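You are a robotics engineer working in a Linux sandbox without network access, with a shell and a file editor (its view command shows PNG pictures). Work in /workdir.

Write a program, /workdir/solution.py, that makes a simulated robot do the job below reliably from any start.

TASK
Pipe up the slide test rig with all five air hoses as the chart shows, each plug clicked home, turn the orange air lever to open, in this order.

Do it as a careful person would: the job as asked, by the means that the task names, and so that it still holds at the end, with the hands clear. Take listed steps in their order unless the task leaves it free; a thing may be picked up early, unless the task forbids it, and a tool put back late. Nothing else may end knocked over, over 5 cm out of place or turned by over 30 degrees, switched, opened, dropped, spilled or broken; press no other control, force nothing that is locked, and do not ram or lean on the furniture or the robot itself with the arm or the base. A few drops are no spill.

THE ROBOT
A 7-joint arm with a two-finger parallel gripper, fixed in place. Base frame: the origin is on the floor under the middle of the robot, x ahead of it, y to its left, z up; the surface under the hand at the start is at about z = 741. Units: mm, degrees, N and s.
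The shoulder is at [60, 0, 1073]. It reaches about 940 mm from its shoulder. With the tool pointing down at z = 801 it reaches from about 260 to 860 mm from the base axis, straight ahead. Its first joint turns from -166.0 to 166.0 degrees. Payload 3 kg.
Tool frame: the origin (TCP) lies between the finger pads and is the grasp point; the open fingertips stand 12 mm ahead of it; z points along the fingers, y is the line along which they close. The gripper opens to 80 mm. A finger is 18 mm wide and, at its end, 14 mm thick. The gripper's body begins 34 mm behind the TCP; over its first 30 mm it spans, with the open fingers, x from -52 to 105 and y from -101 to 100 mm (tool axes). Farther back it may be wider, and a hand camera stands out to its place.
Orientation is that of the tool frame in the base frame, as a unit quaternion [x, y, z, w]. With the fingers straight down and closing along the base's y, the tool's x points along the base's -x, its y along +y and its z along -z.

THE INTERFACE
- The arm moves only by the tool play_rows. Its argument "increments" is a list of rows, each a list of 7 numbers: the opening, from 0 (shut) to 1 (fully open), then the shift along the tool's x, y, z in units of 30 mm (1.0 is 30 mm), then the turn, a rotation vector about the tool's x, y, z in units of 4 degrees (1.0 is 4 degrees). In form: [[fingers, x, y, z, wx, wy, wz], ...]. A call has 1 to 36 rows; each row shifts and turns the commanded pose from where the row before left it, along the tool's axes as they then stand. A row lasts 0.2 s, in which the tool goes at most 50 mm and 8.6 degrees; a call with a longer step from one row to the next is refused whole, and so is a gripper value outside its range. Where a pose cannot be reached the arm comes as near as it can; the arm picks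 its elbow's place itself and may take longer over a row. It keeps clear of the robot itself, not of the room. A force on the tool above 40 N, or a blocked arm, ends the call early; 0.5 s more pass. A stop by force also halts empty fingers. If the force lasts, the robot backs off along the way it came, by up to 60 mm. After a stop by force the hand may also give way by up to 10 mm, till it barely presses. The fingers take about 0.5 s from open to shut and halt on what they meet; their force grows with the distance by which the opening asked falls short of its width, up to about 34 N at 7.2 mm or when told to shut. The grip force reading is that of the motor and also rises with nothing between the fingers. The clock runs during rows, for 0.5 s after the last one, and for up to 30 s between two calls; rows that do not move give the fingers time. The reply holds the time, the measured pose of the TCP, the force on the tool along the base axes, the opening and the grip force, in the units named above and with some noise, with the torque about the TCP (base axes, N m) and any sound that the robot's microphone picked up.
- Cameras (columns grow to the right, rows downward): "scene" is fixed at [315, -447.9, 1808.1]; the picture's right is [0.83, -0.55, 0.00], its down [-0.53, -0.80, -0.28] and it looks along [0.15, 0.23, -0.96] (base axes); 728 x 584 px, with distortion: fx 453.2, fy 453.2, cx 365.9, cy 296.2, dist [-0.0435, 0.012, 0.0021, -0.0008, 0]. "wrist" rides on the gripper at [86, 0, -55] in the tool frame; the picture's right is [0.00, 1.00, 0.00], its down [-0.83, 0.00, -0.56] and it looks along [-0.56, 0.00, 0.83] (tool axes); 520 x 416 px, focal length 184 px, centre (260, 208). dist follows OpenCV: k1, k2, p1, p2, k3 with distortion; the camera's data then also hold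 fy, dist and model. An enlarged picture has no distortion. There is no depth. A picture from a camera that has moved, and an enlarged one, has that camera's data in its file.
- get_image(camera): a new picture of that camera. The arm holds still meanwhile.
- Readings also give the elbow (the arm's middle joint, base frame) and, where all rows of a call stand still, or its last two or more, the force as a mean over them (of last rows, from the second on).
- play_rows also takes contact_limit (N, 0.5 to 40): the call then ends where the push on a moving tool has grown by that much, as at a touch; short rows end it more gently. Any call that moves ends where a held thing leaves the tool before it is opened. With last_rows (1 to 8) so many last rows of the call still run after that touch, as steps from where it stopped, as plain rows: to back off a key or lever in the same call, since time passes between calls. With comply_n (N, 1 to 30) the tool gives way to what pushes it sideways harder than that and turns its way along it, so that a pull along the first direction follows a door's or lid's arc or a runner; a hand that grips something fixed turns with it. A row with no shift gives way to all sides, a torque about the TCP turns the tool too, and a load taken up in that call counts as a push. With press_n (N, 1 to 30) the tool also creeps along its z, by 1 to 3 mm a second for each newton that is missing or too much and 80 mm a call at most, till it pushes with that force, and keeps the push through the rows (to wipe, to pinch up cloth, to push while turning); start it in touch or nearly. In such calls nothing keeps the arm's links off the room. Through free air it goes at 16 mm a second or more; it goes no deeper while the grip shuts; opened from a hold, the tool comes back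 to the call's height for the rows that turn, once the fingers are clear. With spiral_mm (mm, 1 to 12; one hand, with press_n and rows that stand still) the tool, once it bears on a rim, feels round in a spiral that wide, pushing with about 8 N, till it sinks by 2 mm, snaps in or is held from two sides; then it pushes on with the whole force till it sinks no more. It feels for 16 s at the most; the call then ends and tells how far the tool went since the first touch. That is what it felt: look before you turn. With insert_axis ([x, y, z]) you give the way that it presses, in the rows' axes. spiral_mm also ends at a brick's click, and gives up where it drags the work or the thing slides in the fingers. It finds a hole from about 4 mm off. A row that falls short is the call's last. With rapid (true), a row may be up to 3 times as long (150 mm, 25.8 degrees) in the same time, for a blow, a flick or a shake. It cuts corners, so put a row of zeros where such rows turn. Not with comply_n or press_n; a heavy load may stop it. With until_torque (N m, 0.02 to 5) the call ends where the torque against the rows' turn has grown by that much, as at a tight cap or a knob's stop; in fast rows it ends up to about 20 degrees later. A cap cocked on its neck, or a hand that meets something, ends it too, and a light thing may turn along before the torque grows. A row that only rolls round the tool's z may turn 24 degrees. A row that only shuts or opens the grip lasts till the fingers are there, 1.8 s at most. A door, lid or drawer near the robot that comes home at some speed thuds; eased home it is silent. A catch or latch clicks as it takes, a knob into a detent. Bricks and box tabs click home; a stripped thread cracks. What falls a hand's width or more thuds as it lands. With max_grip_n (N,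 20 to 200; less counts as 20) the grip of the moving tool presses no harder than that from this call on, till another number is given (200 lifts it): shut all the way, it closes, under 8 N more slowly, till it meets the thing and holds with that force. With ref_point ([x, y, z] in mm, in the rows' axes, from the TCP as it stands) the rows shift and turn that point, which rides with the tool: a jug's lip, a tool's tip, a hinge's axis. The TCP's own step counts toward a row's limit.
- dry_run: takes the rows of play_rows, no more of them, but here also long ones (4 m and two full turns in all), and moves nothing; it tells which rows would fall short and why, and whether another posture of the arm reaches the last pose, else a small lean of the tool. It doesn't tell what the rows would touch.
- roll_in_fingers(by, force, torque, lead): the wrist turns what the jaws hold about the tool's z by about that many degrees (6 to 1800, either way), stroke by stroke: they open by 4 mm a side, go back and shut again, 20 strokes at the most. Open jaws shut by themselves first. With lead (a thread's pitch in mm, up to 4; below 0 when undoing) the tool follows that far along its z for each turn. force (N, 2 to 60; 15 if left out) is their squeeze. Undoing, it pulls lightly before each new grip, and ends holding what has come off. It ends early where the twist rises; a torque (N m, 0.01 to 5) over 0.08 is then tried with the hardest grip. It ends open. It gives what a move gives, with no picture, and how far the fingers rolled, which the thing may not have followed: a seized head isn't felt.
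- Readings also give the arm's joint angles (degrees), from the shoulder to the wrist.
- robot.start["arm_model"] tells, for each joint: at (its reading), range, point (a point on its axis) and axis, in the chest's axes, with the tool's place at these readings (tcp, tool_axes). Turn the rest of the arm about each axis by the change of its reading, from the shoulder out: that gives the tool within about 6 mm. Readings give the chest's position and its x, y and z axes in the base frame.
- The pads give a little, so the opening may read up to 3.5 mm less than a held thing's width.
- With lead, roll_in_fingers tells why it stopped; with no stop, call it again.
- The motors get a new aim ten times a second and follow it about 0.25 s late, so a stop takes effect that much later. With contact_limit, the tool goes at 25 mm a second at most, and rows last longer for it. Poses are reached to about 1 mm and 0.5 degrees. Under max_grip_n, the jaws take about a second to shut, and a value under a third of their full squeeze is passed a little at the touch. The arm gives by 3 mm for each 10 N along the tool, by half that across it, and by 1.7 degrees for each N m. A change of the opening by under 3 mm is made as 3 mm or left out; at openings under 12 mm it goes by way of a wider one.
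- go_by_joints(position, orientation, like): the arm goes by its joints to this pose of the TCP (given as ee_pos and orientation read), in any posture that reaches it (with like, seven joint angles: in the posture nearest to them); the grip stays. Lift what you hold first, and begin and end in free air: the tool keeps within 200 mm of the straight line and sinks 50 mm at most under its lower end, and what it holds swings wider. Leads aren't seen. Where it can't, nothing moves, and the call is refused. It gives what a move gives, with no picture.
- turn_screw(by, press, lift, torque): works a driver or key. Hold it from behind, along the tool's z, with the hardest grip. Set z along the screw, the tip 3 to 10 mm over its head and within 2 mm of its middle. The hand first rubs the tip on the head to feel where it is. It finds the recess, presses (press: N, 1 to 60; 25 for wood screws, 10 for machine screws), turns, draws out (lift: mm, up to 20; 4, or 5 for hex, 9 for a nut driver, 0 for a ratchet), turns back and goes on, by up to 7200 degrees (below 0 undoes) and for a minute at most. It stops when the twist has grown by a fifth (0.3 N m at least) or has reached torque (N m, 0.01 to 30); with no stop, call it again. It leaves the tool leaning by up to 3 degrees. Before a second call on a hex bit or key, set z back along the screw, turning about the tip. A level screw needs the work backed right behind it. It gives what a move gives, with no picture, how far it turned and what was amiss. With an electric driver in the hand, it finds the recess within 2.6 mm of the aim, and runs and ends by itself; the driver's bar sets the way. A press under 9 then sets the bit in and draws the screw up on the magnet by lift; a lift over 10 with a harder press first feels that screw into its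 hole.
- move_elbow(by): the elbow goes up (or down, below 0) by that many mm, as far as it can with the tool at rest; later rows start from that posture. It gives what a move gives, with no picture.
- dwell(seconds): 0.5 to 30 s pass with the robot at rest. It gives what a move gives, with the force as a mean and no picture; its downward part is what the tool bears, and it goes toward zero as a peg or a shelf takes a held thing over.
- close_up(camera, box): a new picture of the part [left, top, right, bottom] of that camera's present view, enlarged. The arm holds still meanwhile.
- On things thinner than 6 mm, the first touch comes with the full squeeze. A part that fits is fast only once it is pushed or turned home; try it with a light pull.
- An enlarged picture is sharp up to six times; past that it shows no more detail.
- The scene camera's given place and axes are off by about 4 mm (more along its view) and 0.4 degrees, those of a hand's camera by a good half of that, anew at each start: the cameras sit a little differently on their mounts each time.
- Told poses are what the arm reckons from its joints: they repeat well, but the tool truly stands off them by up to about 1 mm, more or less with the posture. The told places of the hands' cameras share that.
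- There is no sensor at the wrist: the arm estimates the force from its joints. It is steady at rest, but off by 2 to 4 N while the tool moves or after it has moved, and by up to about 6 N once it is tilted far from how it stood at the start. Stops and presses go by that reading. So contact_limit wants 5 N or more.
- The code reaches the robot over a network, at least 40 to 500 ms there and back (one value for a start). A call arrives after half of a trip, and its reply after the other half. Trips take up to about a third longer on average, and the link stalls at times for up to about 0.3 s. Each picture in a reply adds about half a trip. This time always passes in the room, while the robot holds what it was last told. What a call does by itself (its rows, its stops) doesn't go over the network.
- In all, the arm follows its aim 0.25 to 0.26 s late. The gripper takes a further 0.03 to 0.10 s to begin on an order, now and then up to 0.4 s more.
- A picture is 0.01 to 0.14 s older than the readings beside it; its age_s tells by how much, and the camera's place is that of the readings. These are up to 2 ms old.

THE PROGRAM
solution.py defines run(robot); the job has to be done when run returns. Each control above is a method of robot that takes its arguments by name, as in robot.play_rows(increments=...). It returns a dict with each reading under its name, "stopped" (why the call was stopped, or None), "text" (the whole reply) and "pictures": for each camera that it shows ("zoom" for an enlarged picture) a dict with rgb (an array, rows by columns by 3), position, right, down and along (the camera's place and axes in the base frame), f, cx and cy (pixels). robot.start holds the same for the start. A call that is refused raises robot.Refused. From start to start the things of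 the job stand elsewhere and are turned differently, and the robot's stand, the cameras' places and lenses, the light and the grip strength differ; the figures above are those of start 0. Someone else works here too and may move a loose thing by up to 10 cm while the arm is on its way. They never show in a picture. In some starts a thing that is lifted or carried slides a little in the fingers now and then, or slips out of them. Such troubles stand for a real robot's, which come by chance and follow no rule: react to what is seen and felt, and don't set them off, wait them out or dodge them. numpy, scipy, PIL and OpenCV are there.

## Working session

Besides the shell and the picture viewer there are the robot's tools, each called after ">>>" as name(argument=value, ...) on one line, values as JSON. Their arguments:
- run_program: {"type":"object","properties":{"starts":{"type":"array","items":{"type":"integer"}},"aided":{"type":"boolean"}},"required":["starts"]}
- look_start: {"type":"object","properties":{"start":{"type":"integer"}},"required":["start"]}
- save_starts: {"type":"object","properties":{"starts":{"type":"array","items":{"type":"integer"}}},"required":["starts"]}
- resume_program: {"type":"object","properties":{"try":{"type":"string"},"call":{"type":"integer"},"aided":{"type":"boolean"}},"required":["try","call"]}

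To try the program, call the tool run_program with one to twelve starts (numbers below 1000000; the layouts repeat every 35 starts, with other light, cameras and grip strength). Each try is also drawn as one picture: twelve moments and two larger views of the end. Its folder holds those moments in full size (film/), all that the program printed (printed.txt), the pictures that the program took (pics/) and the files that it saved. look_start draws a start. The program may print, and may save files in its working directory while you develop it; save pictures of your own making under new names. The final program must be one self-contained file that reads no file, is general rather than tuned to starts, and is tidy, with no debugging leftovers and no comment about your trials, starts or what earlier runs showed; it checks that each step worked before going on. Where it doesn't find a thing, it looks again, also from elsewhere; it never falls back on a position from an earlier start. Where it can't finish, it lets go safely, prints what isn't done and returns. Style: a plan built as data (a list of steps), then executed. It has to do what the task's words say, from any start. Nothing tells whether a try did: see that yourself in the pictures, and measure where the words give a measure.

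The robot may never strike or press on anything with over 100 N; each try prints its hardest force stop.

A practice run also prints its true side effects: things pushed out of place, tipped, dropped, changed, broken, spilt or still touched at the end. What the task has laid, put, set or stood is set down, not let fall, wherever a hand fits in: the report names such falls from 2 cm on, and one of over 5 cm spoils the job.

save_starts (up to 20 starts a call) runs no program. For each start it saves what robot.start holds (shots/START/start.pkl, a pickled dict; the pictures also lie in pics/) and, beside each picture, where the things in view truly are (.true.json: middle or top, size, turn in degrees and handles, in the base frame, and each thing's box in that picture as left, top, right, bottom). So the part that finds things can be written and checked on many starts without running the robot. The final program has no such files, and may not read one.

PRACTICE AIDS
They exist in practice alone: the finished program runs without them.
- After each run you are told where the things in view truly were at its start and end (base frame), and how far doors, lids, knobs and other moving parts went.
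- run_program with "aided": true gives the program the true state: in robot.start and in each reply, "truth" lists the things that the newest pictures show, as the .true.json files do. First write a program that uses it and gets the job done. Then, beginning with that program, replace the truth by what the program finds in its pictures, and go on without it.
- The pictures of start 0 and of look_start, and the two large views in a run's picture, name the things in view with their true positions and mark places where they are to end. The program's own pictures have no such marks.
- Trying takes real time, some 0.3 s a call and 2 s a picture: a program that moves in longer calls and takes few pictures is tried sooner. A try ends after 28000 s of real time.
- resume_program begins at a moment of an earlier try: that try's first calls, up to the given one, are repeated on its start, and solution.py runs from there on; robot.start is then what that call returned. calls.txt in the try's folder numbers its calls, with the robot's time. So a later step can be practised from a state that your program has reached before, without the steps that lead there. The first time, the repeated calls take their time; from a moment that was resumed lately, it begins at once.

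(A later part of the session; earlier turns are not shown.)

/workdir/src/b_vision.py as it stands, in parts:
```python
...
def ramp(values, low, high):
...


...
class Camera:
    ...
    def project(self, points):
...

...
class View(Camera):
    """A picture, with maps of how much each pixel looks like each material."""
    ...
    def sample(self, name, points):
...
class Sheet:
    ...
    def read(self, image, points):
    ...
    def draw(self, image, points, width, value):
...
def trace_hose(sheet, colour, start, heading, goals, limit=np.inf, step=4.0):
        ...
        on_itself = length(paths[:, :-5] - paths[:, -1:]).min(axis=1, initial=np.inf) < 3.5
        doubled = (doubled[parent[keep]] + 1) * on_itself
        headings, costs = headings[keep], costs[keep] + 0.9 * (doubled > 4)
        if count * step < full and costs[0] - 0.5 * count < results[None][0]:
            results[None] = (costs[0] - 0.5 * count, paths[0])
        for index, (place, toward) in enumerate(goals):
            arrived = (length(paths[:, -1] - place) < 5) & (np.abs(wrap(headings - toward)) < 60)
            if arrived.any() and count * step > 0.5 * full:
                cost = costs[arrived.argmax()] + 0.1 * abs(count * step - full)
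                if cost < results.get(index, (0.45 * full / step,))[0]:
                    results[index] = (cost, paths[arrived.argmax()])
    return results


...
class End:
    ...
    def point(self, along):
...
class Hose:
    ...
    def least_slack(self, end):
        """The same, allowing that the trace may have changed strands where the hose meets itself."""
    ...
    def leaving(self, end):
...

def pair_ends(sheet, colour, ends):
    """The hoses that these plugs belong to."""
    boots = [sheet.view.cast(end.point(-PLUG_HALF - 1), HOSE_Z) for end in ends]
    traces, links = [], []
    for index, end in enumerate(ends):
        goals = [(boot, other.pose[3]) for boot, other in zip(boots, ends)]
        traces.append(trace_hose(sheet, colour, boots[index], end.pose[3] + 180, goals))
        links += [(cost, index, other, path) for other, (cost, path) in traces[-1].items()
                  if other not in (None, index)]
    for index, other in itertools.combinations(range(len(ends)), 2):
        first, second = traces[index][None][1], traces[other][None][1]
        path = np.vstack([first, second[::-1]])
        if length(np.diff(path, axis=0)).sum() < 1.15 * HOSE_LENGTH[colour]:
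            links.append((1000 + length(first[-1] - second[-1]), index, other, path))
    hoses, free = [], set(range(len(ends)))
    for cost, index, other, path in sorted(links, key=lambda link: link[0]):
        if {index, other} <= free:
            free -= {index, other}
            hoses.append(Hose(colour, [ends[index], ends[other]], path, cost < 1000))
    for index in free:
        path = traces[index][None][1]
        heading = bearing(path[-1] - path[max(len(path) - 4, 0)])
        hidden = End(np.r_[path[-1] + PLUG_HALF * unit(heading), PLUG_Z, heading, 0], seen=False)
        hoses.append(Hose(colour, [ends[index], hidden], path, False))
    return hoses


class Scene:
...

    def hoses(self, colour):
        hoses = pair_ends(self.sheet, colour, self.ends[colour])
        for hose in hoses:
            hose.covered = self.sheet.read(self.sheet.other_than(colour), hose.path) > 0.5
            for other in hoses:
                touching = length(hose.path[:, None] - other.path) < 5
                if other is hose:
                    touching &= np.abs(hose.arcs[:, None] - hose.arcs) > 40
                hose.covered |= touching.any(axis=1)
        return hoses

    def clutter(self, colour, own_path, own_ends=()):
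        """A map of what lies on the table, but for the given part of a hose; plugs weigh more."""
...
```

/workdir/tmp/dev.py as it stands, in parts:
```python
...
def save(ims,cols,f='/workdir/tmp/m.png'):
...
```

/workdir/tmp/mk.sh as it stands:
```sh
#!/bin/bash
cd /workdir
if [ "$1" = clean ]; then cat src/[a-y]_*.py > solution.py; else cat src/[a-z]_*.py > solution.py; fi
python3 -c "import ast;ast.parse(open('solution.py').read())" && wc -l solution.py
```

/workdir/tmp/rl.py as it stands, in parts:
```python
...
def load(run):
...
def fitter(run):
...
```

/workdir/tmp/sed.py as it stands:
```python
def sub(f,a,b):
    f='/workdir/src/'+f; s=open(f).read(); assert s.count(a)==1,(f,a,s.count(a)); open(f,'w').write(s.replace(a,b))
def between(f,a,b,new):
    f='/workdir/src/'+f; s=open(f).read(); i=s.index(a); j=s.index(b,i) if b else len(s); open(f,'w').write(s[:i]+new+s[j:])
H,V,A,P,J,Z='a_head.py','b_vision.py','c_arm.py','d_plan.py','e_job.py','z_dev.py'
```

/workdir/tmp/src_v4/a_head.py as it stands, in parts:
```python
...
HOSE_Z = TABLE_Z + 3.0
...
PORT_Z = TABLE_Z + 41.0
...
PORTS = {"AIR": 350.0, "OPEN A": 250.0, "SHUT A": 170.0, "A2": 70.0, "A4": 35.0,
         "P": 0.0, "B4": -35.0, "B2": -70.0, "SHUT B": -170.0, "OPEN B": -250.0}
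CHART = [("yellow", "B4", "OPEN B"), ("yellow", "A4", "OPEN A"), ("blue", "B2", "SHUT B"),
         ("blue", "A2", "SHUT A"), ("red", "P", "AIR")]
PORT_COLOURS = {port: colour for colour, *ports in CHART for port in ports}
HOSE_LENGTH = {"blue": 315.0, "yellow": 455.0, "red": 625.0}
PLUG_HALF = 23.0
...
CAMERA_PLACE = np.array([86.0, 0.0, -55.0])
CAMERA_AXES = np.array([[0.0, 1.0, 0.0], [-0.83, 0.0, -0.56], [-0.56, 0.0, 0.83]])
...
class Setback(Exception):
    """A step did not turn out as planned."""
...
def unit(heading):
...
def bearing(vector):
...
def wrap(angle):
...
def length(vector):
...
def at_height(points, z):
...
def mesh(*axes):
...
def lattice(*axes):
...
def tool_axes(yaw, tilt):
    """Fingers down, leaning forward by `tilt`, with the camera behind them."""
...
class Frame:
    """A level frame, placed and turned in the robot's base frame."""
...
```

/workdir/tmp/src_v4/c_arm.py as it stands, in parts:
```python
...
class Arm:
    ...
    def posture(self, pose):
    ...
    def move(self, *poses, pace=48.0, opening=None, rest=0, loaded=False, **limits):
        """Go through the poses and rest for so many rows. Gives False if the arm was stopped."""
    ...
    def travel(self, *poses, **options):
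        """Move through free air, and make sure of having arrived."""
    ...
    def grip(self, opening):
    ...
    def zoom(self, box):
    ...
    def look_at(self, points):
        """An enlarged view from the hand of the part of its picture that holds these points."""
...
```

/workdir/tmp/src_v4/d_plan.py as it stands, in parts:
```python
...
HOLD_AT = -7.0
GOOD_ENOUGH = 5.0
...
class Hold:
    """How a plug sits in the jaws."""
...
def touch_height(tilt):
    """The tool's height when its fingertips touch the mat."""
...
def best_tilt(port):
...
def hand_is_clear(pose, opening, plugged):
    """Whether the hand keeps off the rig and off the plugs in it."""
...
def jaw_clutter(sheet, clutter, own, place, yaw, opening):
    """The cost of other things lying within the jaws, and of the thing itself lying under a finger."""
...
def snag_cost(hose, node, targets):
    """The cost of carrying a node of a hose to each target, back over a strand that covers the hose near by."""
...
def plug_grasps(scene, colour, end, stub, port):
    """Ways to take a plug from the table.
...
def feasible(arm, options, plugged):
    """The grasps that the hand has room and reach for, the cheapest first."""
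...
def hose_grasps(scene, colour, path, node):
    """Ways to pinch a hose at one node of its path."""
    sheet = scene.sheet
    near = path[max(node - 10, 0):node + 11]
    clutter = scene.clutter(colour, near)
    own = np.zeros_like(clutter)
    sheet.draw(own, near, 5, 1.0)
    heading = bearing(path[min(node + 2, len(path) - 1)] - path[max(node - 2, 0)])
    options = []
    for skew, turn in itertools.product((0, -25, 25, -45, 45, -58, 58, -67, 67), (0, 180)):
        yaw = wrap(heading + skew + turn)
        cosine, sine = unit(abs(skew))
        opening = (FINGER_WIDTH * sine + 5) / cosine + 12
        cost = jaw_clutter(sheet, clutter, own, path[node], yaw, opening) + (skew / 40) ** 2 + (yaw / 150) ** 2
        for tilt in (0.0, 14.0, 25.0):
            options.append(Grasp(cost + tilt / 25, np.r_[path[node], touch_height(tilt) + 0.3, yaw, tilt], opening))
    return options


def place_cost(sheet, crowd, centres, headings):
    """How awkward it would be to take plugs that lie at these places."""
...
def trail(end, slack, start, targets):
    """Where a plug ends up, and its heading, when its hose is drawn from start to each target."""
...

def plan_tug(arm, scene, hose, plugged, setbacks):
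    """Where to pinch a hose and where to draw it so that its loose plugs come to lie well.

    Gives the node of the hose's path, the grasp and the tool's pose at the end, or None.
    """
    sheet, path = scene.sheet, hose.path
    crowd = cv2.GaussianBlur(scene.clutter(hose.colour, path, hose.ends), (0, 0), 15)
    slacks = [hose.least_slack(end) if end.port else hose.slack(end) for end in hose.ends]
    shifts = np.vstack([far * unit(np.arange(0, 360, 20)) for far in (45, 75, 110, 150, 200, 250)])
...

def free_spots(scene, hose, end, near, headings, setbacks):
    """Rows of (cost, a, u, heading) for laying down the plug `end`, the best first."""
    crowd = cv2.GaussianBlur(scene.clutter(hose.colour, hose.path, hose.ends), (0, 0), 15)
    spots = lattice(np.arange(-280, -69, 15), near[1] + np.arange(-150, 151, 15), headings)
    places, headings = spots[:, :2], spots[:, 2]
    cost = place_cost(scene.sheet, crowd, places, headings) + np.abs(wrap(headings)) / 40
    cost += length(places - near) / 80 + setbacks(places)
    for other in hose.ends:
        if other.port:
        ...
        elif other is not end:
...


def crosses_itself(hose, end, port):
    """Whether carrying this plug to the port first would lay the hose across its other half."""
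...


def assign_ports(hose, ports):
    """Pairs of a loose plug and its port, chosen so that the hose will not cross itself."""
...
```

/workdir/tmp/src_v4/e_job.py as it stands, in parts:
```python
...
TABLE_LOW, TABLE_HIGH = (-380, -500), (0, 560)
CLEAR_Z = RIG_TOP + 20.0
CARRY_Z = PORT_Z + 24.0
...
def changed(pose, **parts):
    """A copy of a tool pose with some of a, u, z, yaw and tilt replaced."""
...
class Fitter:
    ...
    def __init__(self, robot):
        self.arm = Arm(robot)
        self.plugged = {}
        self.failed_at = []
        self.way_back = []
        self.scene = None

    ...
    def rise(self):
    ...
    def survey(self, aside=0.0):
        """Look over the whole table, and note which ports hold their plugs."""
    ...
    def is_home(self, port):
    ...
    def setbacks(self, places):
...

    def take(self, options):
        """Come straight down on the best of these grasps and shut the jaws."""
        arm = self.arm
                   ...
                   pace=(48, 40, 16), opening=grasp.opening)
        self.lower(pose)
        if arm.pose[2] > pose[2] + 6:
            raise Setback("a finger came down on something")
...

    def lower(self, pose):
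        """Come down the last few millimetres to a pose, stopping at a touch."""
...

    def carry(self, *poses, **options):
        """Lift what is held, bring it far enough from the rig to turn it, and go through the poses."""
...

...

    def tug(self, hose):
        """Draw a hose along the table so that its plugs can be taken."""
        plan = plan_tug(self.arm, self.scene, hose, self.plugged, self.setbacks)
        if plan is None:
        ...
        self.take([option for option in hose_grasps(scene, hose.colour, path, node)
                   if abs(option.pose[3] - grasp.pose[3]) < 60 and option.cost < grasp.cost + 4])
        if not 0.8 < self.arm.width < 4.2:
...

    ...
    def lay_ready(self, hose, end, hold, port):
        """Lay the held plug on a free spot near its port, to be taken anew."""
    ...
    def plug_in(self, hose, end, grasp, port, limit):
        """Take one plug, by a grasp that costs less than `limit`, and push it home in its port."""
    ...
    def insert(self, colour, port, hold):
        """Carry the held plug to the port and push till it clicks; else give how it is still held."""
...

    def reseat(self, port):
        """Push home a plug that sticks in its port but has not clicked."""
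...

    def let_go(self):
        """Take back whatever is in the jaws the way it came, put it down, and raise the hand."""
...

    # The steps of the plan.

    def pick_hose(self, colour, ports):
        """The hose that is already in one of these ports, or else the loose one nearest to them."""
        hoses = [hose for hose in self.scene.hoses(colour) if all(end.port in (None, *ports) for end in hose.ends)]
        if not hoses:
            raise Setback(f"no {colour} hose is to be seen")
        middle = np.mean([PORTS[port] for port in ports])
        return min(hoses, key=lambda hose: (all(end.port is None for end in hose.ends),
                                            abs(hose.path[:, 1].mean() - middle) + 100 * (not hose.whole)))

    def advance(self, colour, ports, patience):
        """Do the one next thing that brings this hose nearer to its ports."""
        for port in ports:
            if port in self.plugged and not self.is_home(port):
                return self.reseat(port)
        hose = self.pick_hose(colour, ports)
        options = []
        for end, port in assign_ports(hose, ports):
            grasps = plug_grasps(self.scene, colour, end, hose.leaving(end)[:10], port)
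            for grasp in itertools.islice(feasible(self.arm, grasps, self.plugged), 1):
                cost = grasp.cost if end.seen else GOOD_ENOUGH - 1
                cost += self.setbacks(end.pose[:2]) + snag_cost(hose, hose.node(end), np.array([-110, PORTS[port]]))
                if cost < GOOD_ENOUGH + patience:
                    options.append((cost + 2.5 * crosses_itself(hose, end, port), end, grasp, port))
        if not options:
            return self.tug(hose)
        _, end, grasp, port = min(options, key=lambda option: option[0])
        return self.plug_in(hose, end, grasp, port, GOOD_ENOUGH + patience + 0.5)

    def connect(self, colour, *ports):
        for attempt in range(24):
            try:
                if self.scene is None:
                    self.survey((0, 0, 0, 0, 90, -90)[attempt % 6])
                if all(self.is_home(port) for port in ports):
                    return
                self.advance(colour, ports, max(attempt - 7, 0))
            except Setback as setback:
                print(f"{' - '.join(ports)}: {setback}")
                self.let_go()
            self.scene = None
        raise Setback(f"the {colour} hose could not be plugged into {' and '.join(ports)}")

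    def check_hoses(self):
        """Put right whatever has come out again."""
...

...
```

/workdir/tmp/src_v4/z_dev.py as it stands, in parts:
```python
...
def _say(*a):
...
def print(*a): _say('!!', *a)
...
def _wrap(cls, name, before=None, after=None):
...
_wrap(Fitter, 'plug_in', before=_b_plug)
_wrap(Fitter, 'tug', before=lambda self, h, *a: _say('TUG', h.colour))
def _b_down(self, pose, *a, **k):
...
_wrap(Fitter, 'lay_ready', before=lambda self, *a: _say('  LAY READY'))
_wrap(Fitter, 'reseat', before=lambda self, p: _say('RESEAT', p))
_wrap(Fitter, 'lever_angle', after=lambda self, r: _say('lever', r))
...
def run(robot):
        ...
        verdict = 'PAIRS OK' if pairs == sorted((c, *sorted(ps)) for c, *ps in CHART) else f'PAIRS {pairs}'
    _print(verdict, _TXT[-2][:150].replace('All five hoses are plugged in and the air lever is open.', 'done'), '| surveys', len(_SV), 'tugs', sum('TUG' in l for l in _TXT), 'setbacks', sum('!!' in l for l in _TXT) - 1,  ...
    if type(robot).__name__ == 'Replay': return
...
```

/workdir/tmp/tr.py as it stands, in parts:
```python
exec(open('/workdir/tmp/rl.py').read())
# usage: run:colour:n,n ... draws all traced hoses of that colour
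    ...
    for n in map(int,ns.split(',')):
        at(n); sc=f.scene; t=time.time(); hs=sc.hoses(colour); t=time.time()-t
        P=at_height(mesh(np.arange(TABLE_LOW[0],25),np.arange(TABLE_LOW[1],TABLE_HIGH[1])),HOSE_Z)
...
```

```bash
cd /workdir; cat > tmp/e.py <<'EOF'
exec(open('/workdir/tmp/sed.py').read())
sub(V,"cost = costs[arrived.argmax()] + 0.1 * abs(count * step - full)","cost = costs[arrived.argmax()] + max(0.1 * (count * step - full), 0.18 * (full - count * step))")
sub(V,'''def pair_ends(sheet, colour, ends):
    """The hoses that these plugs belong to."""''','''def pair_ends(sheet, colour, ends, joined):
    """The hoses that these plugs belong to; `joined` holds the sets of two ports that a hose is known to join."""''')
sub(V,'''        if length(np.diff(path, axis=0)).sum() < 1.15 * HOSE_LENGTH[colour]:
''','''        known = {ends[index].port, ends[other].port} in joined
        if known or length(np.diff(path, axis=0)).sum() < 1.15 * HOSE_LENGTH[colour]:
''')
sub(V,'''    for cost, index, other, path in sorted(links, key=lambda link: link[0]):
''','''    links.sort(key=lambda link: ({ends[link[1]].port, ends[link[2]].port} not in joined, link[0]))
    for cost, index, other, path in links:
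''')
sub(V,'''    def hoses(self, colour):
        hoses = pair_ends(self.sheet, colour, self.ends[colour])''','''    def hoses(self, colour, joined):
        hoses = pair_ends(self.sheet, colour, self.ends[colour], joined)''')

between(P,"def plan_tug(","def free_spots(",'''def tug_outcome(sheet, crowd, hose, stuck, node, targets):
    """The cost of how the plugs lie after a node of the hose is drawn to each target, and the turn of the hose there."""
    start = hose.path[node]
    cost, turns, weights, centres, idle = 0.0, 0.0, 0.0, [], 1.0
    for end in hose.ends:
        slack = hose.slack(end)[node]
        if end.port:
            boot = end.point(-PLUG_HALF)[:2]
            for reach, penalty in ((slack, 100.0), (hose.least_slack(end)[node], 1.5)):
                cost += penalty * (length(targets - boot) > max(0.85 * reach - 15, length(start - boot)))
            continue
        centre, heading = trail(end, slack, start, targets)
        unmoved = ramp(length(centre - end.pose[:2]), 35, 15)
        awkward = place_cost(sheet, crowd, centre, heading)
        if end in stuck:
            cost += np.maximum(awkward, 5.0 * unmoved) + min(slack, 160) / 80
            idle *= unmoved
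        else:
            cost += awkward * (1 - unmoved)
        turns += wrap(bearing(centre - targets) - bearing(end.pose[:2] - start)) / slack ** 2
        weights += 1 / slack ** 2
        centres.append(centre)
    if len(centres) == 2:
        cost += 14.0 * ramp(length(centres[0] - centres[1]), 75, 30)
    return cost + 20.0 * idle, turns / weights


def plan_tug(arm, scene, hose, stuck, plugged, setbacks):
    """Where to pinch a hose and where to draw it so that the plugs that are `stuck` can be taken.

    Gives the node of the hose's path, the grasp and the tool's pose at the end, or None.
    """
    path = hose.path
    crowd = cv2.GaussianBlur(scene.clutter(hose.colour, path, hose.ends), (0, 0), 15)
    shifts = np.vstack([far * unit(np.arange(0, 360, 20)) for far in (45, 75, 110, 150, 200, 250)])
    plans = []
    for node in range(3, len(path) - 3, 3):
        if any(end.port and hose.slack(end)[node] < 100 for end in hose.ends) or path[node, 0] < -330:
            continue
        grasp = next(feasible(arm, hose_grasps(scene, hose.colour, path, node), plugged), None)
        if grasp is None:
            continue
        targets = path[node] + shifts
        cost, turns = tug_outcome(scene.sheet, crowd, hose, stuck, node, targets)
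        cost += 1.5 * grasp.cost + setbacks(path[node]) + length(shifts) / 120 + snag_cost(hose, node, targets)
        cost += 100.0 * (np.abs(targets - [-192, 40]) > [123, 480]).any(axis=1)
        for index in np.argsort(cost)[:8]:
            yaw = np.clip(grasp.pose[3] + turns[index], -95, 130)
            plans.append((cost[index], node, grasp, np.r_[targets[index], touch_height(0) + 6, yaw, 0]))
    for cost, node, grasp, goal in sorted(plans, key=lambda plan: plan[0]):
        if cost < 100 and hand_is_clear(goal, 20, plugged) and arm.posture(goal) is not None:
            return node, grasp, goal
    return None


''')
between(P,"def crosses_itself(","def assign_ports(",'''def hampers(hose, end, port):
    """Whether putting this plug in first would draw the hose across its other plug."""
    other, = (other for other in hose.ends if other is not end)
    if other.port:
        return False
    front = np.array([-100.0, PORTS[port]])
    path = hose.leaving(end)
    at_rest = length(path - front) + 60 < np.sort(hose.slack(end))
    corners = end.pose[:2], np.array([-35, PORTS[port]]), path[at_rest.argmax() if at_rest.any() else -1]
    strands = np.vstack([np.linspace(front, corner, 30) for corner in corners])
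    return length(strands[:, None] - np.vstack([hose.leaving(other)[:10], other.pose[:2]])).min() < 22


''')
sub(P,"""    heading = bearing(path[min(node + 2, len(path) - 1)] - path[max(node - 2, 0)])
""","""    heading = bearing(path[min(node + 2, len(path) - 1)] - path[max(node - 2, 0)])
    bend = np.abs(wrap(np.diff(bearing(np.diff(path[max(node - 6, 0):node + 7:2], axis=0))))).sum()
""")
sub(P,"""        cost = jaw_clutter(sheet, clutter, own, path[node], yaw, opening) + (skew / 40) ** 2 + (yaw / 150) ** 2
""","""        cost = jaw_clutter(sheet, clutter, own, path[node], yaw, opening)
        cost += (skew / 50) ** 2 + (yaw / 150) ** 2 + (bend / 90) ** 2
""")
sub(P,"np.r_[path[node], touch_height(tilt) + 0.3, yaw, tilt]","np.r_[path[node], touch_height(tilt), yaw, tilt]")

sub(J,"""        self.plugged = {}
        self.failed_at""","""        self.plugged = {}
        self.joined = []
        self.failed_at""")
sub(J,'''    def take(self, options):
        """Come straight down on the best of these grasps and shut the jaws."""''','''    def take(self, options, feel=0.0):
        """Come straight down on the best of these grasps, feeling that much deeper for the mat, and shut the jaws."""''')
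sub(J,"""        self.lower(pose)
        if arm.pose[2] > pose[2] + 6:""","""        self.lower(pose, feel)
        if arm.pose[2] > pose[2] + 6:""")
between(J,"    def lower(self, pose):","    def carry(",'''    def lower(self, pose, feel=0.0):
        """Come down the last few millimetres to a pose, and ease off if something is touched."""
        arm = self.arm
        free = arm.move(changed(pose, z=pose[2] + 4), changed(pose, z=pose[2] - feel), pace=(5, 1.1), contact_limit=6)
        if feel or not free:
            arm.move(changed(arm.pose, z=arm.pose[2] + 0.7))

''')
sub(J,"    def tug(self, hose):\n        \"\"\"Draw a hose along the table so that its plugs can be taken.\"\"\"\n        plan = plan_tug(self.arm, self.scene, hose, self.plugged, self.setbacks)",
"    def tug(self, hose, stuck):\n        \"\"\"Draw a hose along the table so that the plugs that are `stuck` can be taken.\"\"\"\n        plan = plan_tug(self.arm, self.scene, hose, stuck, self.plugged, self.setbacks)")
sub(J,"option.cost < grasp.cost + 4])","option.cost < grasp.cost + 4], feel=3.0)")
between(J,"    def let_go(self):","    # The steps of the plan.",'''    def unplug(self, hose, end):
        """Draw a plug out of its port and lay it down."""
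        hold = self.draw_out(end.port)
        self.lay_ready(hose, end, hold, end.port)

    def hose_on_finger(self):
        """Whether a hose hangs over the top of a finger pad."""
        pose, half = self.arm.pose, self.arm.width / 2
        pads = lattice([9], np.outer([-1, 1], half + np.arange(1, 8, 2)).ravel(), np.arange(-10, 7, 2))
        points = pose[:3] + np.vstack([pads, pads[pads[:, 2] == -10] * [0, 1, 1]]) @ tool_axes(*pose[3:]).T
        view = self.arm.look_at(points)
        return max((view.sample(colour, points) > 0.6).sum() for colour in HOSE_LENGTH) > 2

    def let_go(self):
        """Put down whatever is still held, back where it came from, and raise the hand with nothing on it."""
        arm = self.arm
        if arm.opening == 0:
            if arm.width > 0.8 and self.way_back:
                pose, above = arm.pose, self.way_back[-1]
                arm.move(changed(pose, a=min(pose[0], -110), z=CARRY_Z), *self.way_back, pace=20)
                self.lower(changed(above, z=above[2] - 13))
            arm.grip(min(max(arm.width + 10, 22), 80))
        for opening in (55, 70, 80):
            if not self.rise():
                return
            arm.move(changed(arm.pose, z=arm.pose[2] + 40), pace=20)
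            if not self.hose_on_finger():
                break
            print("A hose hangs on a finger; laying it off.")
            low = changed(arm.pose, a=min(arm.pose[0], -125), z=touch_height(0) + 10, tilt=0)
            arm.move(changed(low, z=CARRY_Z), changed(low, z=low[2] + 12), pace=15)
            self.lower(low)
            arm.grip(opening)
        arm.move(*self.rise(), pace=25)

''')
between(J,"    def reseat(self, port):","    def unplug(",'''    def draw_out(self, port):
        """Take the plug that sticks in a port and draw it out. Gives how it is held."""
        arm, plug = self.arm, self.plugged[port].pose
        pose = np.array([plug[0] + HOLD_AT, PORTS[port], PORT_Z + 7, 0, best_tilt(port)])
        arm.travel(changed(pose, a=-80, z=CLEAR_Z), changed(pose, z=CLEAR_Z), changed(pose, z=pose[2] + 25), opening=22)
        arm.move(pose, pace=5, contact_limit=6)
        arm.grip(0)
        self.way_back = []
        if not 9.5 < arm.width < 14:
            raise Setback(f"the jaws are not cleanly on the plug in {port}")
        hold = Hold(arm.pose, plug)
        arm.travel(changed(arm.pose, a=-68), pace=8)
        self.way_back = [np.array([-125, PORTS[port], z, 0, pose[4]]) for z in (CARRY_Z, touch_height(pose[4]) + 15)]
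        return hold

    def reseat(self, port):
        """Push home a plug that sticks in its port but has not clicked."""
        if self.insert(PORT_COLOURS[port], port, self.draw_out(port)) is not None:
            raise Setback(f"the plug in {port} does not click home")

''')
between(J,"    def pick_hose(","    def check_hoses(",'''    def pick_hose(self, colour, ports):
        """The hose that is already in one of these ports, or else the loose one nearest to them."""
        hoses = [hose for hose in self.scene.hoses(colour, self.joined)
                 if all(end.port in (None, *ports) for end in hose.ends)]
        if not hoses:
            raise Setback(f"no {colour} hose is to be seen")
        middle = np.mean([PORTS[port] for port in ports])
        return min(hoses, key=lambda hose: (all(end.port is None for end in hose.ends),
                                            abs(hose.path[:, 1].mean() - middle) + 100 * (not hose.whole)))

    def stray_end(self, colour, ports):
        """A plug in one of these ports whose hose is seen to run elsewhere than to the other, with that hose."""
        for hose in self.scene.hoses(colour, self.joined):
            inside = [end for end in hose.ends if end.port in ports]
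            if hose.whole and len(inside) == 1:
                return hose, inside[0]
        return None

    def advance(self, colour, ports, attempt):
        """Do the one next thing that brings this hose nearer to its ports; later attempts are less choosy."""
        for port in ports:
            if port in self.plugged and not self.is_home(port):
                return self.reseat(port)
        hose = self.pick_hose(colour, ports)
        limit = GOOD_ENOUGH + max(attempt - 7, 0)
        options, stuck = [], []
        for end, port in assign_ports(hose, ports):
            grasps = plug_grasps(self.scene, colour, end, hose.leaving(end)[:10], port)
            grasp = next(feasible(self.arm, grasps, self.plugged), None)
            cost = np.inf if grasp is None else grasp.cost if end.seen else GOOD_ENOUGH - 1
            cost += self.setbacks(end.pose[:2]) + snag_cost(hose, hose.node(end), np.array([-110, PORTS[port]]))
            if cost < limit:
                options.append((cost + 4.0 * hampers(hose, end, port), end, grasp, port))
            else:
                stuck.append(end)
        if not options:
            return self.tug(hose, stuck)
        _, end, grasp, port = min(options, key=lambda option: option[0])
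        if stuck and attempt < 4 and (stuck[0].pose[0] > -130 or hampers(hose, end, port)):
            return self.tug(hose, stuck)
        return self.plug_in(hose, end, grasp, port, limit + 0.5)

    def connect(self, colour, *ports):
        doubts = 0
        for attempt in range(30):
            try:
                if self.scene is None:
                    self.survey((0, 0, 0, 0, 90, -90)[(attempt + 4 * doubts) % 6])
                if not all(self.is_home(port) for port in ports):
                    self.advance(colour, ports, attempt)
                elif (stray := self.stray_end(colour, ports)) is None:
                    self.joined.append(set(ports))
                    return
                elif (doubts := (doubts + 1) % 4) == 0:
                    self.unplug(*stray)
            except Setback as setback:
                print(f"{' - '.join(ports)}: {setback}")
            self.let_go()
            self.scene = None
        raise Setback(f"the {colour} hose could not be plugged into {' and '.join(ports)}")

''')
sub(Z,"_wrap(Fitter, 'reseat',","_wrap(Fitter, 'unplug', before=lambda self, h, e: _say('UNPLUG', e.port))\n_wrap(Fitter, 'stray_end', after=lambda self, r, *a: r and _say('STRAY', r[1].port))\n_wrap(Fitter, 'reseat',")
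sub(Z,"_say('TUG', h.colour))","_say('TUG', h.colour, [e.pose[[0, 1, 3]] for e in a[0]]))")
sub(Z,"'lay', sum('LAY' in l for l in _TXT))","'lay', sum('LAY' in l for l in _TXT), 'hang', sum('hangs' in l for l in _TXT), 'stray', sum('STRAY' in l for l in _TXT))")
EOF
python3 tmp/e.py; tmp/mk.sh; python3 --version; sed -i 's/sc.hoses(colour)/sc.hoses(colour,[])/' tmp/tr.py
cat > tmp/a.py <<'EOF'
exec(open('/workdir/tmp/rl.py').read())
# pad samples on the hanging pictures
ims=[]
for run in ('018_start31','019_start10','020_start31','021_start10'):
    fs=sorted(f for f in glob.glob(f'/workdir/runs/{run}/pics/*zoom.png'))[-6 if run<'020' else -5:]
    for f,half in zip(fs,[10]*5+[40] if run<'020' else [10,30,30,30,30]):
        p={**json.load(open(f[:-4]+'.json')),'rgb':cv2.imread(f)[:,:,::-1].copy()}
        v=View(p,Frame()); axes=(CAMERA_AXES.T@v.axes)  # rows: tool axes in base
        pads = lattice([9], np.outer([-1, 1], half + np.arange(1, 8, 2)).ravel(), np.arange(-10, 7, 2))
        loc=np.vstack([pads, pads[pads[:, 2] == -10] * [0, 1, 1]])
        pts=v.eye+(loc-CAMERA_PLACE)@axes
        n=[int((v.sample(c,pts)>0.6).sum()) for c in HOSE_LENGTH]
        im=p['rgb'].copy()
        for q in v.project(pts): cv2.circle(im,tuple(int(x) for x in q),1,(0,255,255),-1)
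        im=cv2.resize(im[80:350],None,fx=.6,fy=.6,interpolation=cv2.INTER_AREA);cv2.putText(im,str(n),(5,20),0,.6,(255,0,255),2); ims.append(im)
save(ims,6)
EOF
python3 tmp/a.py
```

```text
1529 solution.py
Python 3.13.15
```

View /workdir/tmp/m.png

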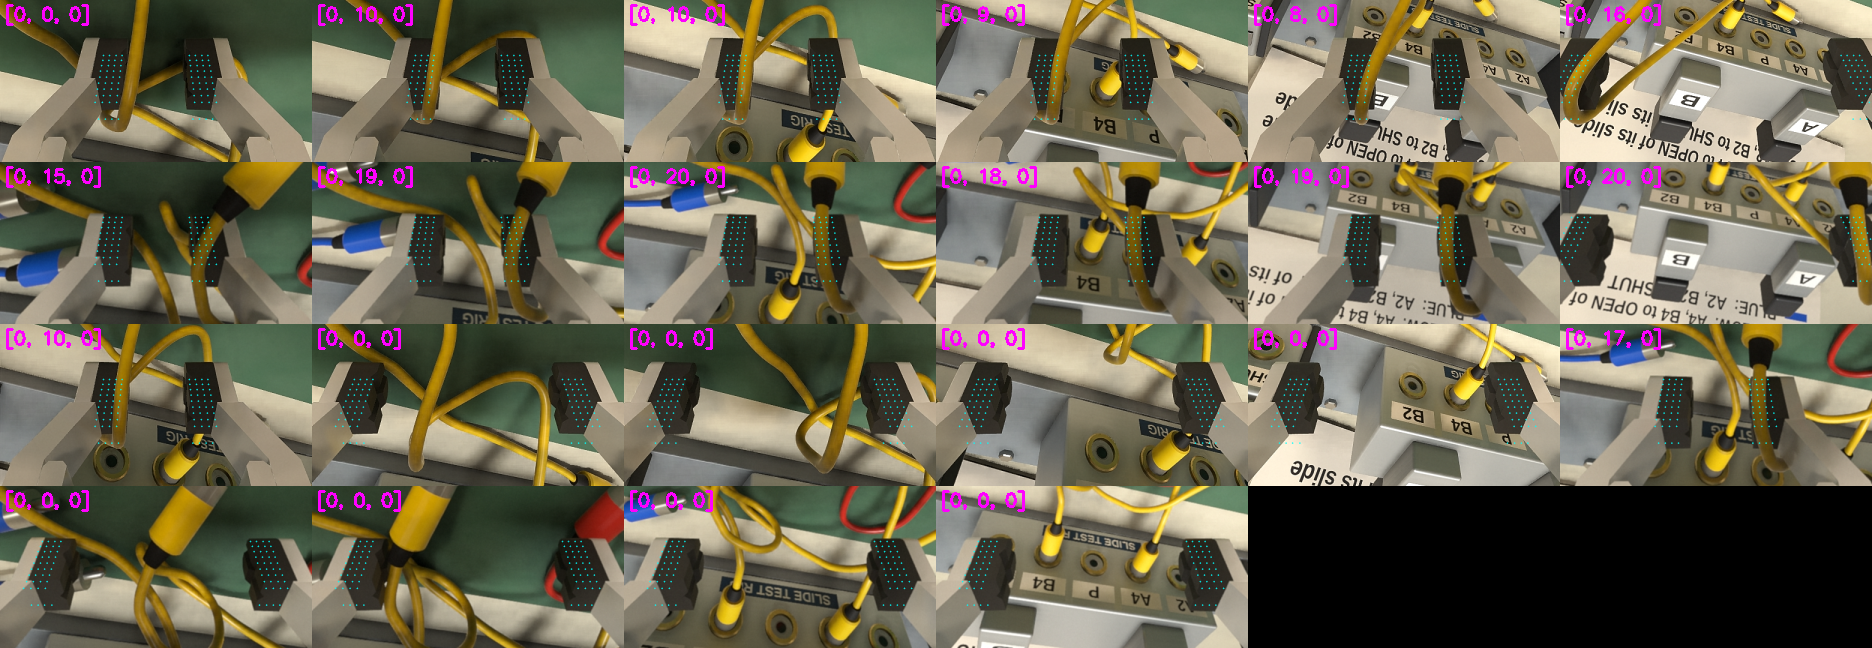

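```bash
cd /workdir; cat > tmp/e.py <<'EOF'
exec(open('/workdir/tmp/sed.py').read())
between(J,"        pads = lattice([9]","        view = self.arm.look_at(points)",'''        pads = lattice([9], np.outer([-1, 1], half + np.arange(1.5, 8, 2)).ravel(), np.arange(-10, 7, 2))
        points = pose[:3] + pads @ tool_axes(*pose[3:]).T
''')
sub(J,"for colour in HOSE_LENGTH) > 2","for colour in HOSE_LENGTH) > 3")
EOF
python3 tmp/e.py; cat > tmp/dec.py <<'EOF'
exec(open('/workdir/tmp/rl.py').read())
# usage: run:n:k[:attempt] (k = line of CHART) draws the decision
ims=[]; cache={}
for a in sys.argv[1:]:
    run,ns,k,*att=a.split(':')
    if run not in cache: cache[run]=fitter(run)
    f,at,log=cache[run]
    for n in map(int,ns.split(',')):
        at(n); sc=f.scene; colour,*ports=CHART[int(k)]
        f.joined=[set(c[1:]) for c in CHART[:int(k)] if all(p in f.plugged for p in c[1:])]
        P=at_height(mesh(np.arange(TABLE_LOW[0],25),np.arange(TABLE_LOW[1],TABLE_HIGH[1])),HOSE_Z)
        im=cv2.remap(sc.sheet.view.picture['rgb'],sc.sheet.view.project(P).astype('f4'),None,cv2.INTER_LINEAR); lab=['']
        def plug(h,e,g,p,*a):
            sc.sheet.draw(im,e.pose[:2]+26*unit(np.arange(0,361,20)),2,(255,255,255)); lab[0]=f'{p} {g.cost:.1f} y{g.pose[3]:.0f}'+' flip'*g.flipped
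        def tug(h,stuck,*a):
            p=plan_tug(f.arm,sc,h,stuck,f.plugged,f.setbacks); lab[0]='tug '+(f'{p[1].cost:.1f} y{p[1].pose[3]:.0f}>{p[2][3]:.0f}' if p else 'NONE')
            if p:
                sc.sheet.draw(im,np.array([p[1].pose[:2],p[2][:2]]),3,(255,128,255)); sc.sheet.draw(im,p[1].pose[:2]+5*unit(np.arange(0,361,40)),3,(255,128,255))
                for e in h.ends:
                    if not e.port:
                        c,hd=trail(e,h.slack(e)[p[0]],p[1].pose[:2],p[2][None,:2]); sc.sheet.draw(im,c+np.array([[-20],[20]])*unit(hd),4,(0,255,255))
        f.plug_in=plug; f.tug=tug; t=time.time()
        try: f.advance(colour,ports,int(att[0]) if att else 0)
        except Setback as e: lab[0]=str(e)
        im=im[::-1,::-1]; im=im[:,380:1060] if ports[0][0]=='B' else im[:,20:700] if ports[0][0]=='A' else im[:,150:830]
        im=cv2.resize(im,None,fx=.55,fy=.55,interpolation=cv2.INTER_AREA)
        cv2.putText(im,f'{run[9:]}#{n} {lab[0]} {time.time()-t:.0f}s',(5,215),0,0.5,(0,0,160),2); ims.append(im)
save(ims,5)
EOF
python3 tmp/dec.py $(for s in 0 1 2 3 4 5 10 20 25 26 30 31; do echo 017_start$s:0:0; done) 016_start{6,8,11,22,24}:0:0 017_start4:1,6,11:0 017_start31:1,3:0 017_start10:1:0 017_start10:7,8:1 017_start26:4,6:2 017_start4:18,20:2 016_start1:3:1
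```

```text
(no output)
```

View /workdir/tmp/m.png

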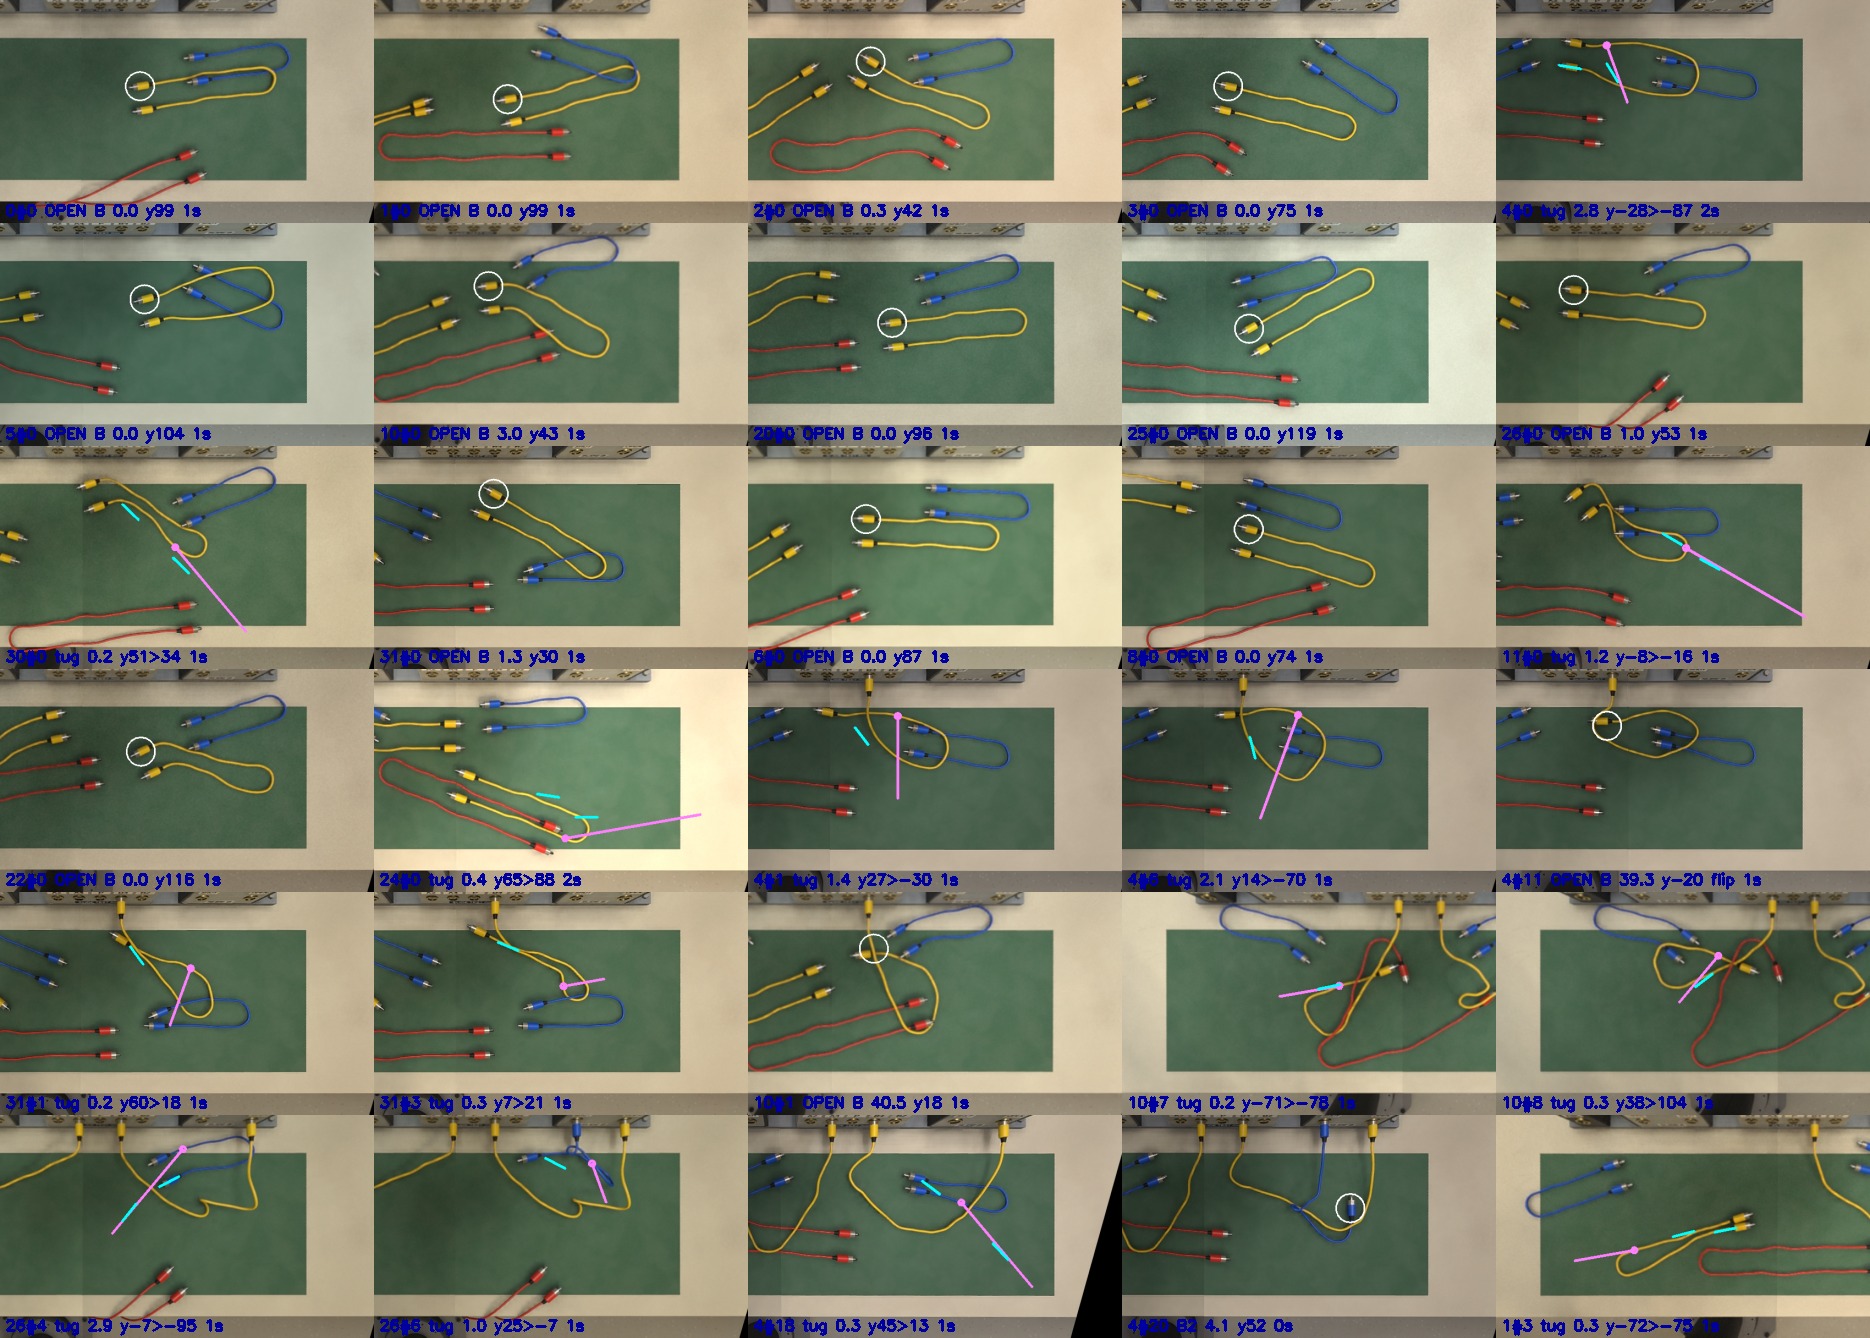

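```bash
cd /workdir; cat > tmp/e.py <<'EOF'
exec(open('/workdir/tmp/sed.py').read())
sub(P,"""        awkward = place_cost(sheet, crowd, centre, heading)
""","""        at_rest = length(hose.path - targets[:, None]) < hose.slack(end) - slack - 40
        gaps = length(np.linspace(targets, centre, 12)[:, :, None] - hose.path).min(axis=0)
        awkward = place_cost(sheet, crowd, centre, heading)
        awkward += 3.0 * ramp(np.where(at_rest, gaps, np.inf).min(axis=1), 25, 10)
""")
EOF
python3 tmp/e.py; python3 tmp/dec.py 017_start{4,30}:0:0 016_start{11,24}:0:0 017_start4:1,6:0 017_start31:1,3:0 017_start10:7,8:1 017_start26:4,6:2 017_start4:18:2 016_start1:3:1 017_start4:14:1
```

```text
(no output)
```

View /workdir/tmp/m.png

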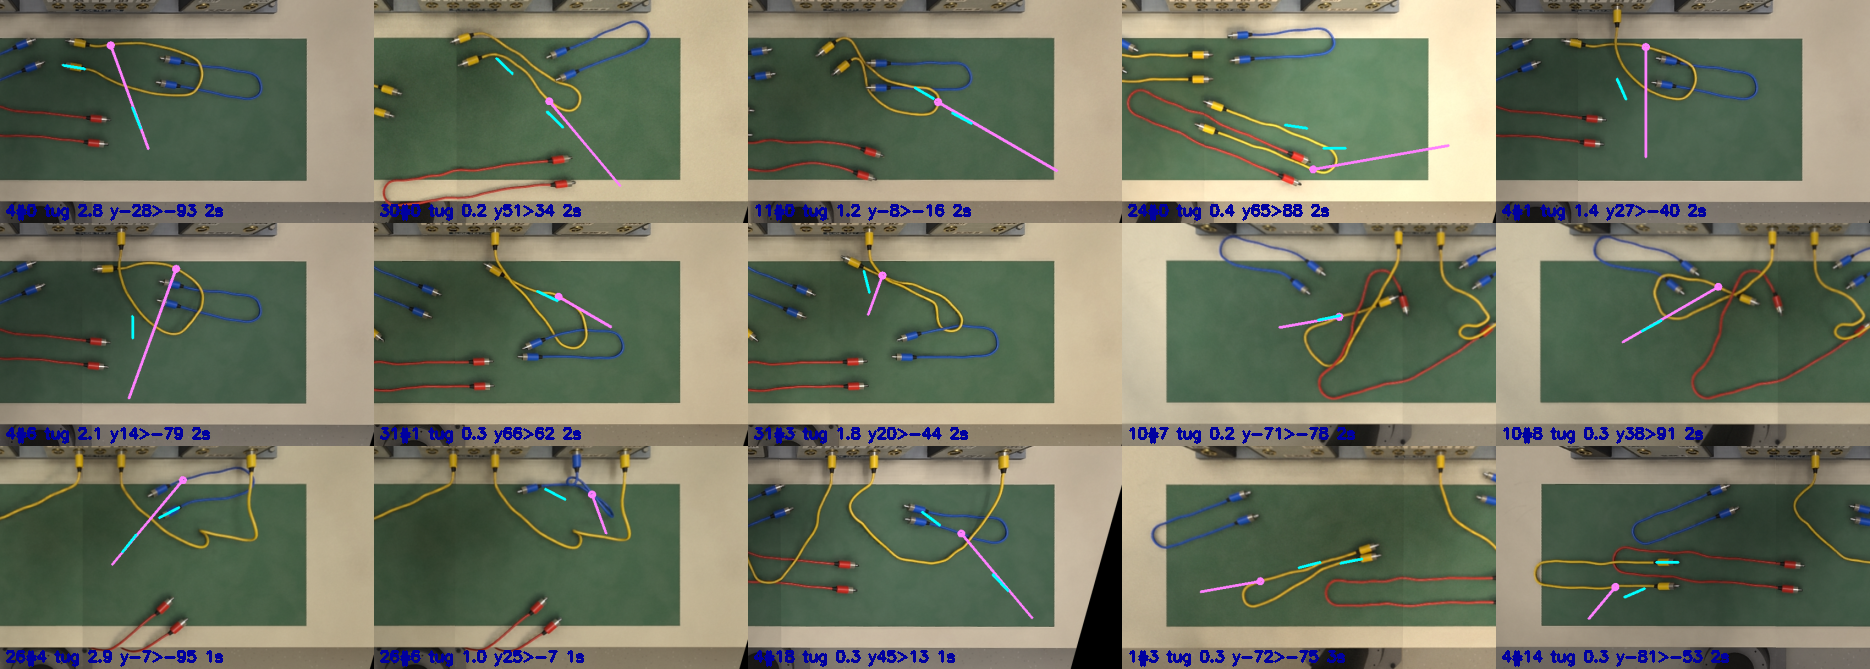

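```bash
cd /workdir; tmp/mk.sh
```

```text
1532 solution.py
```

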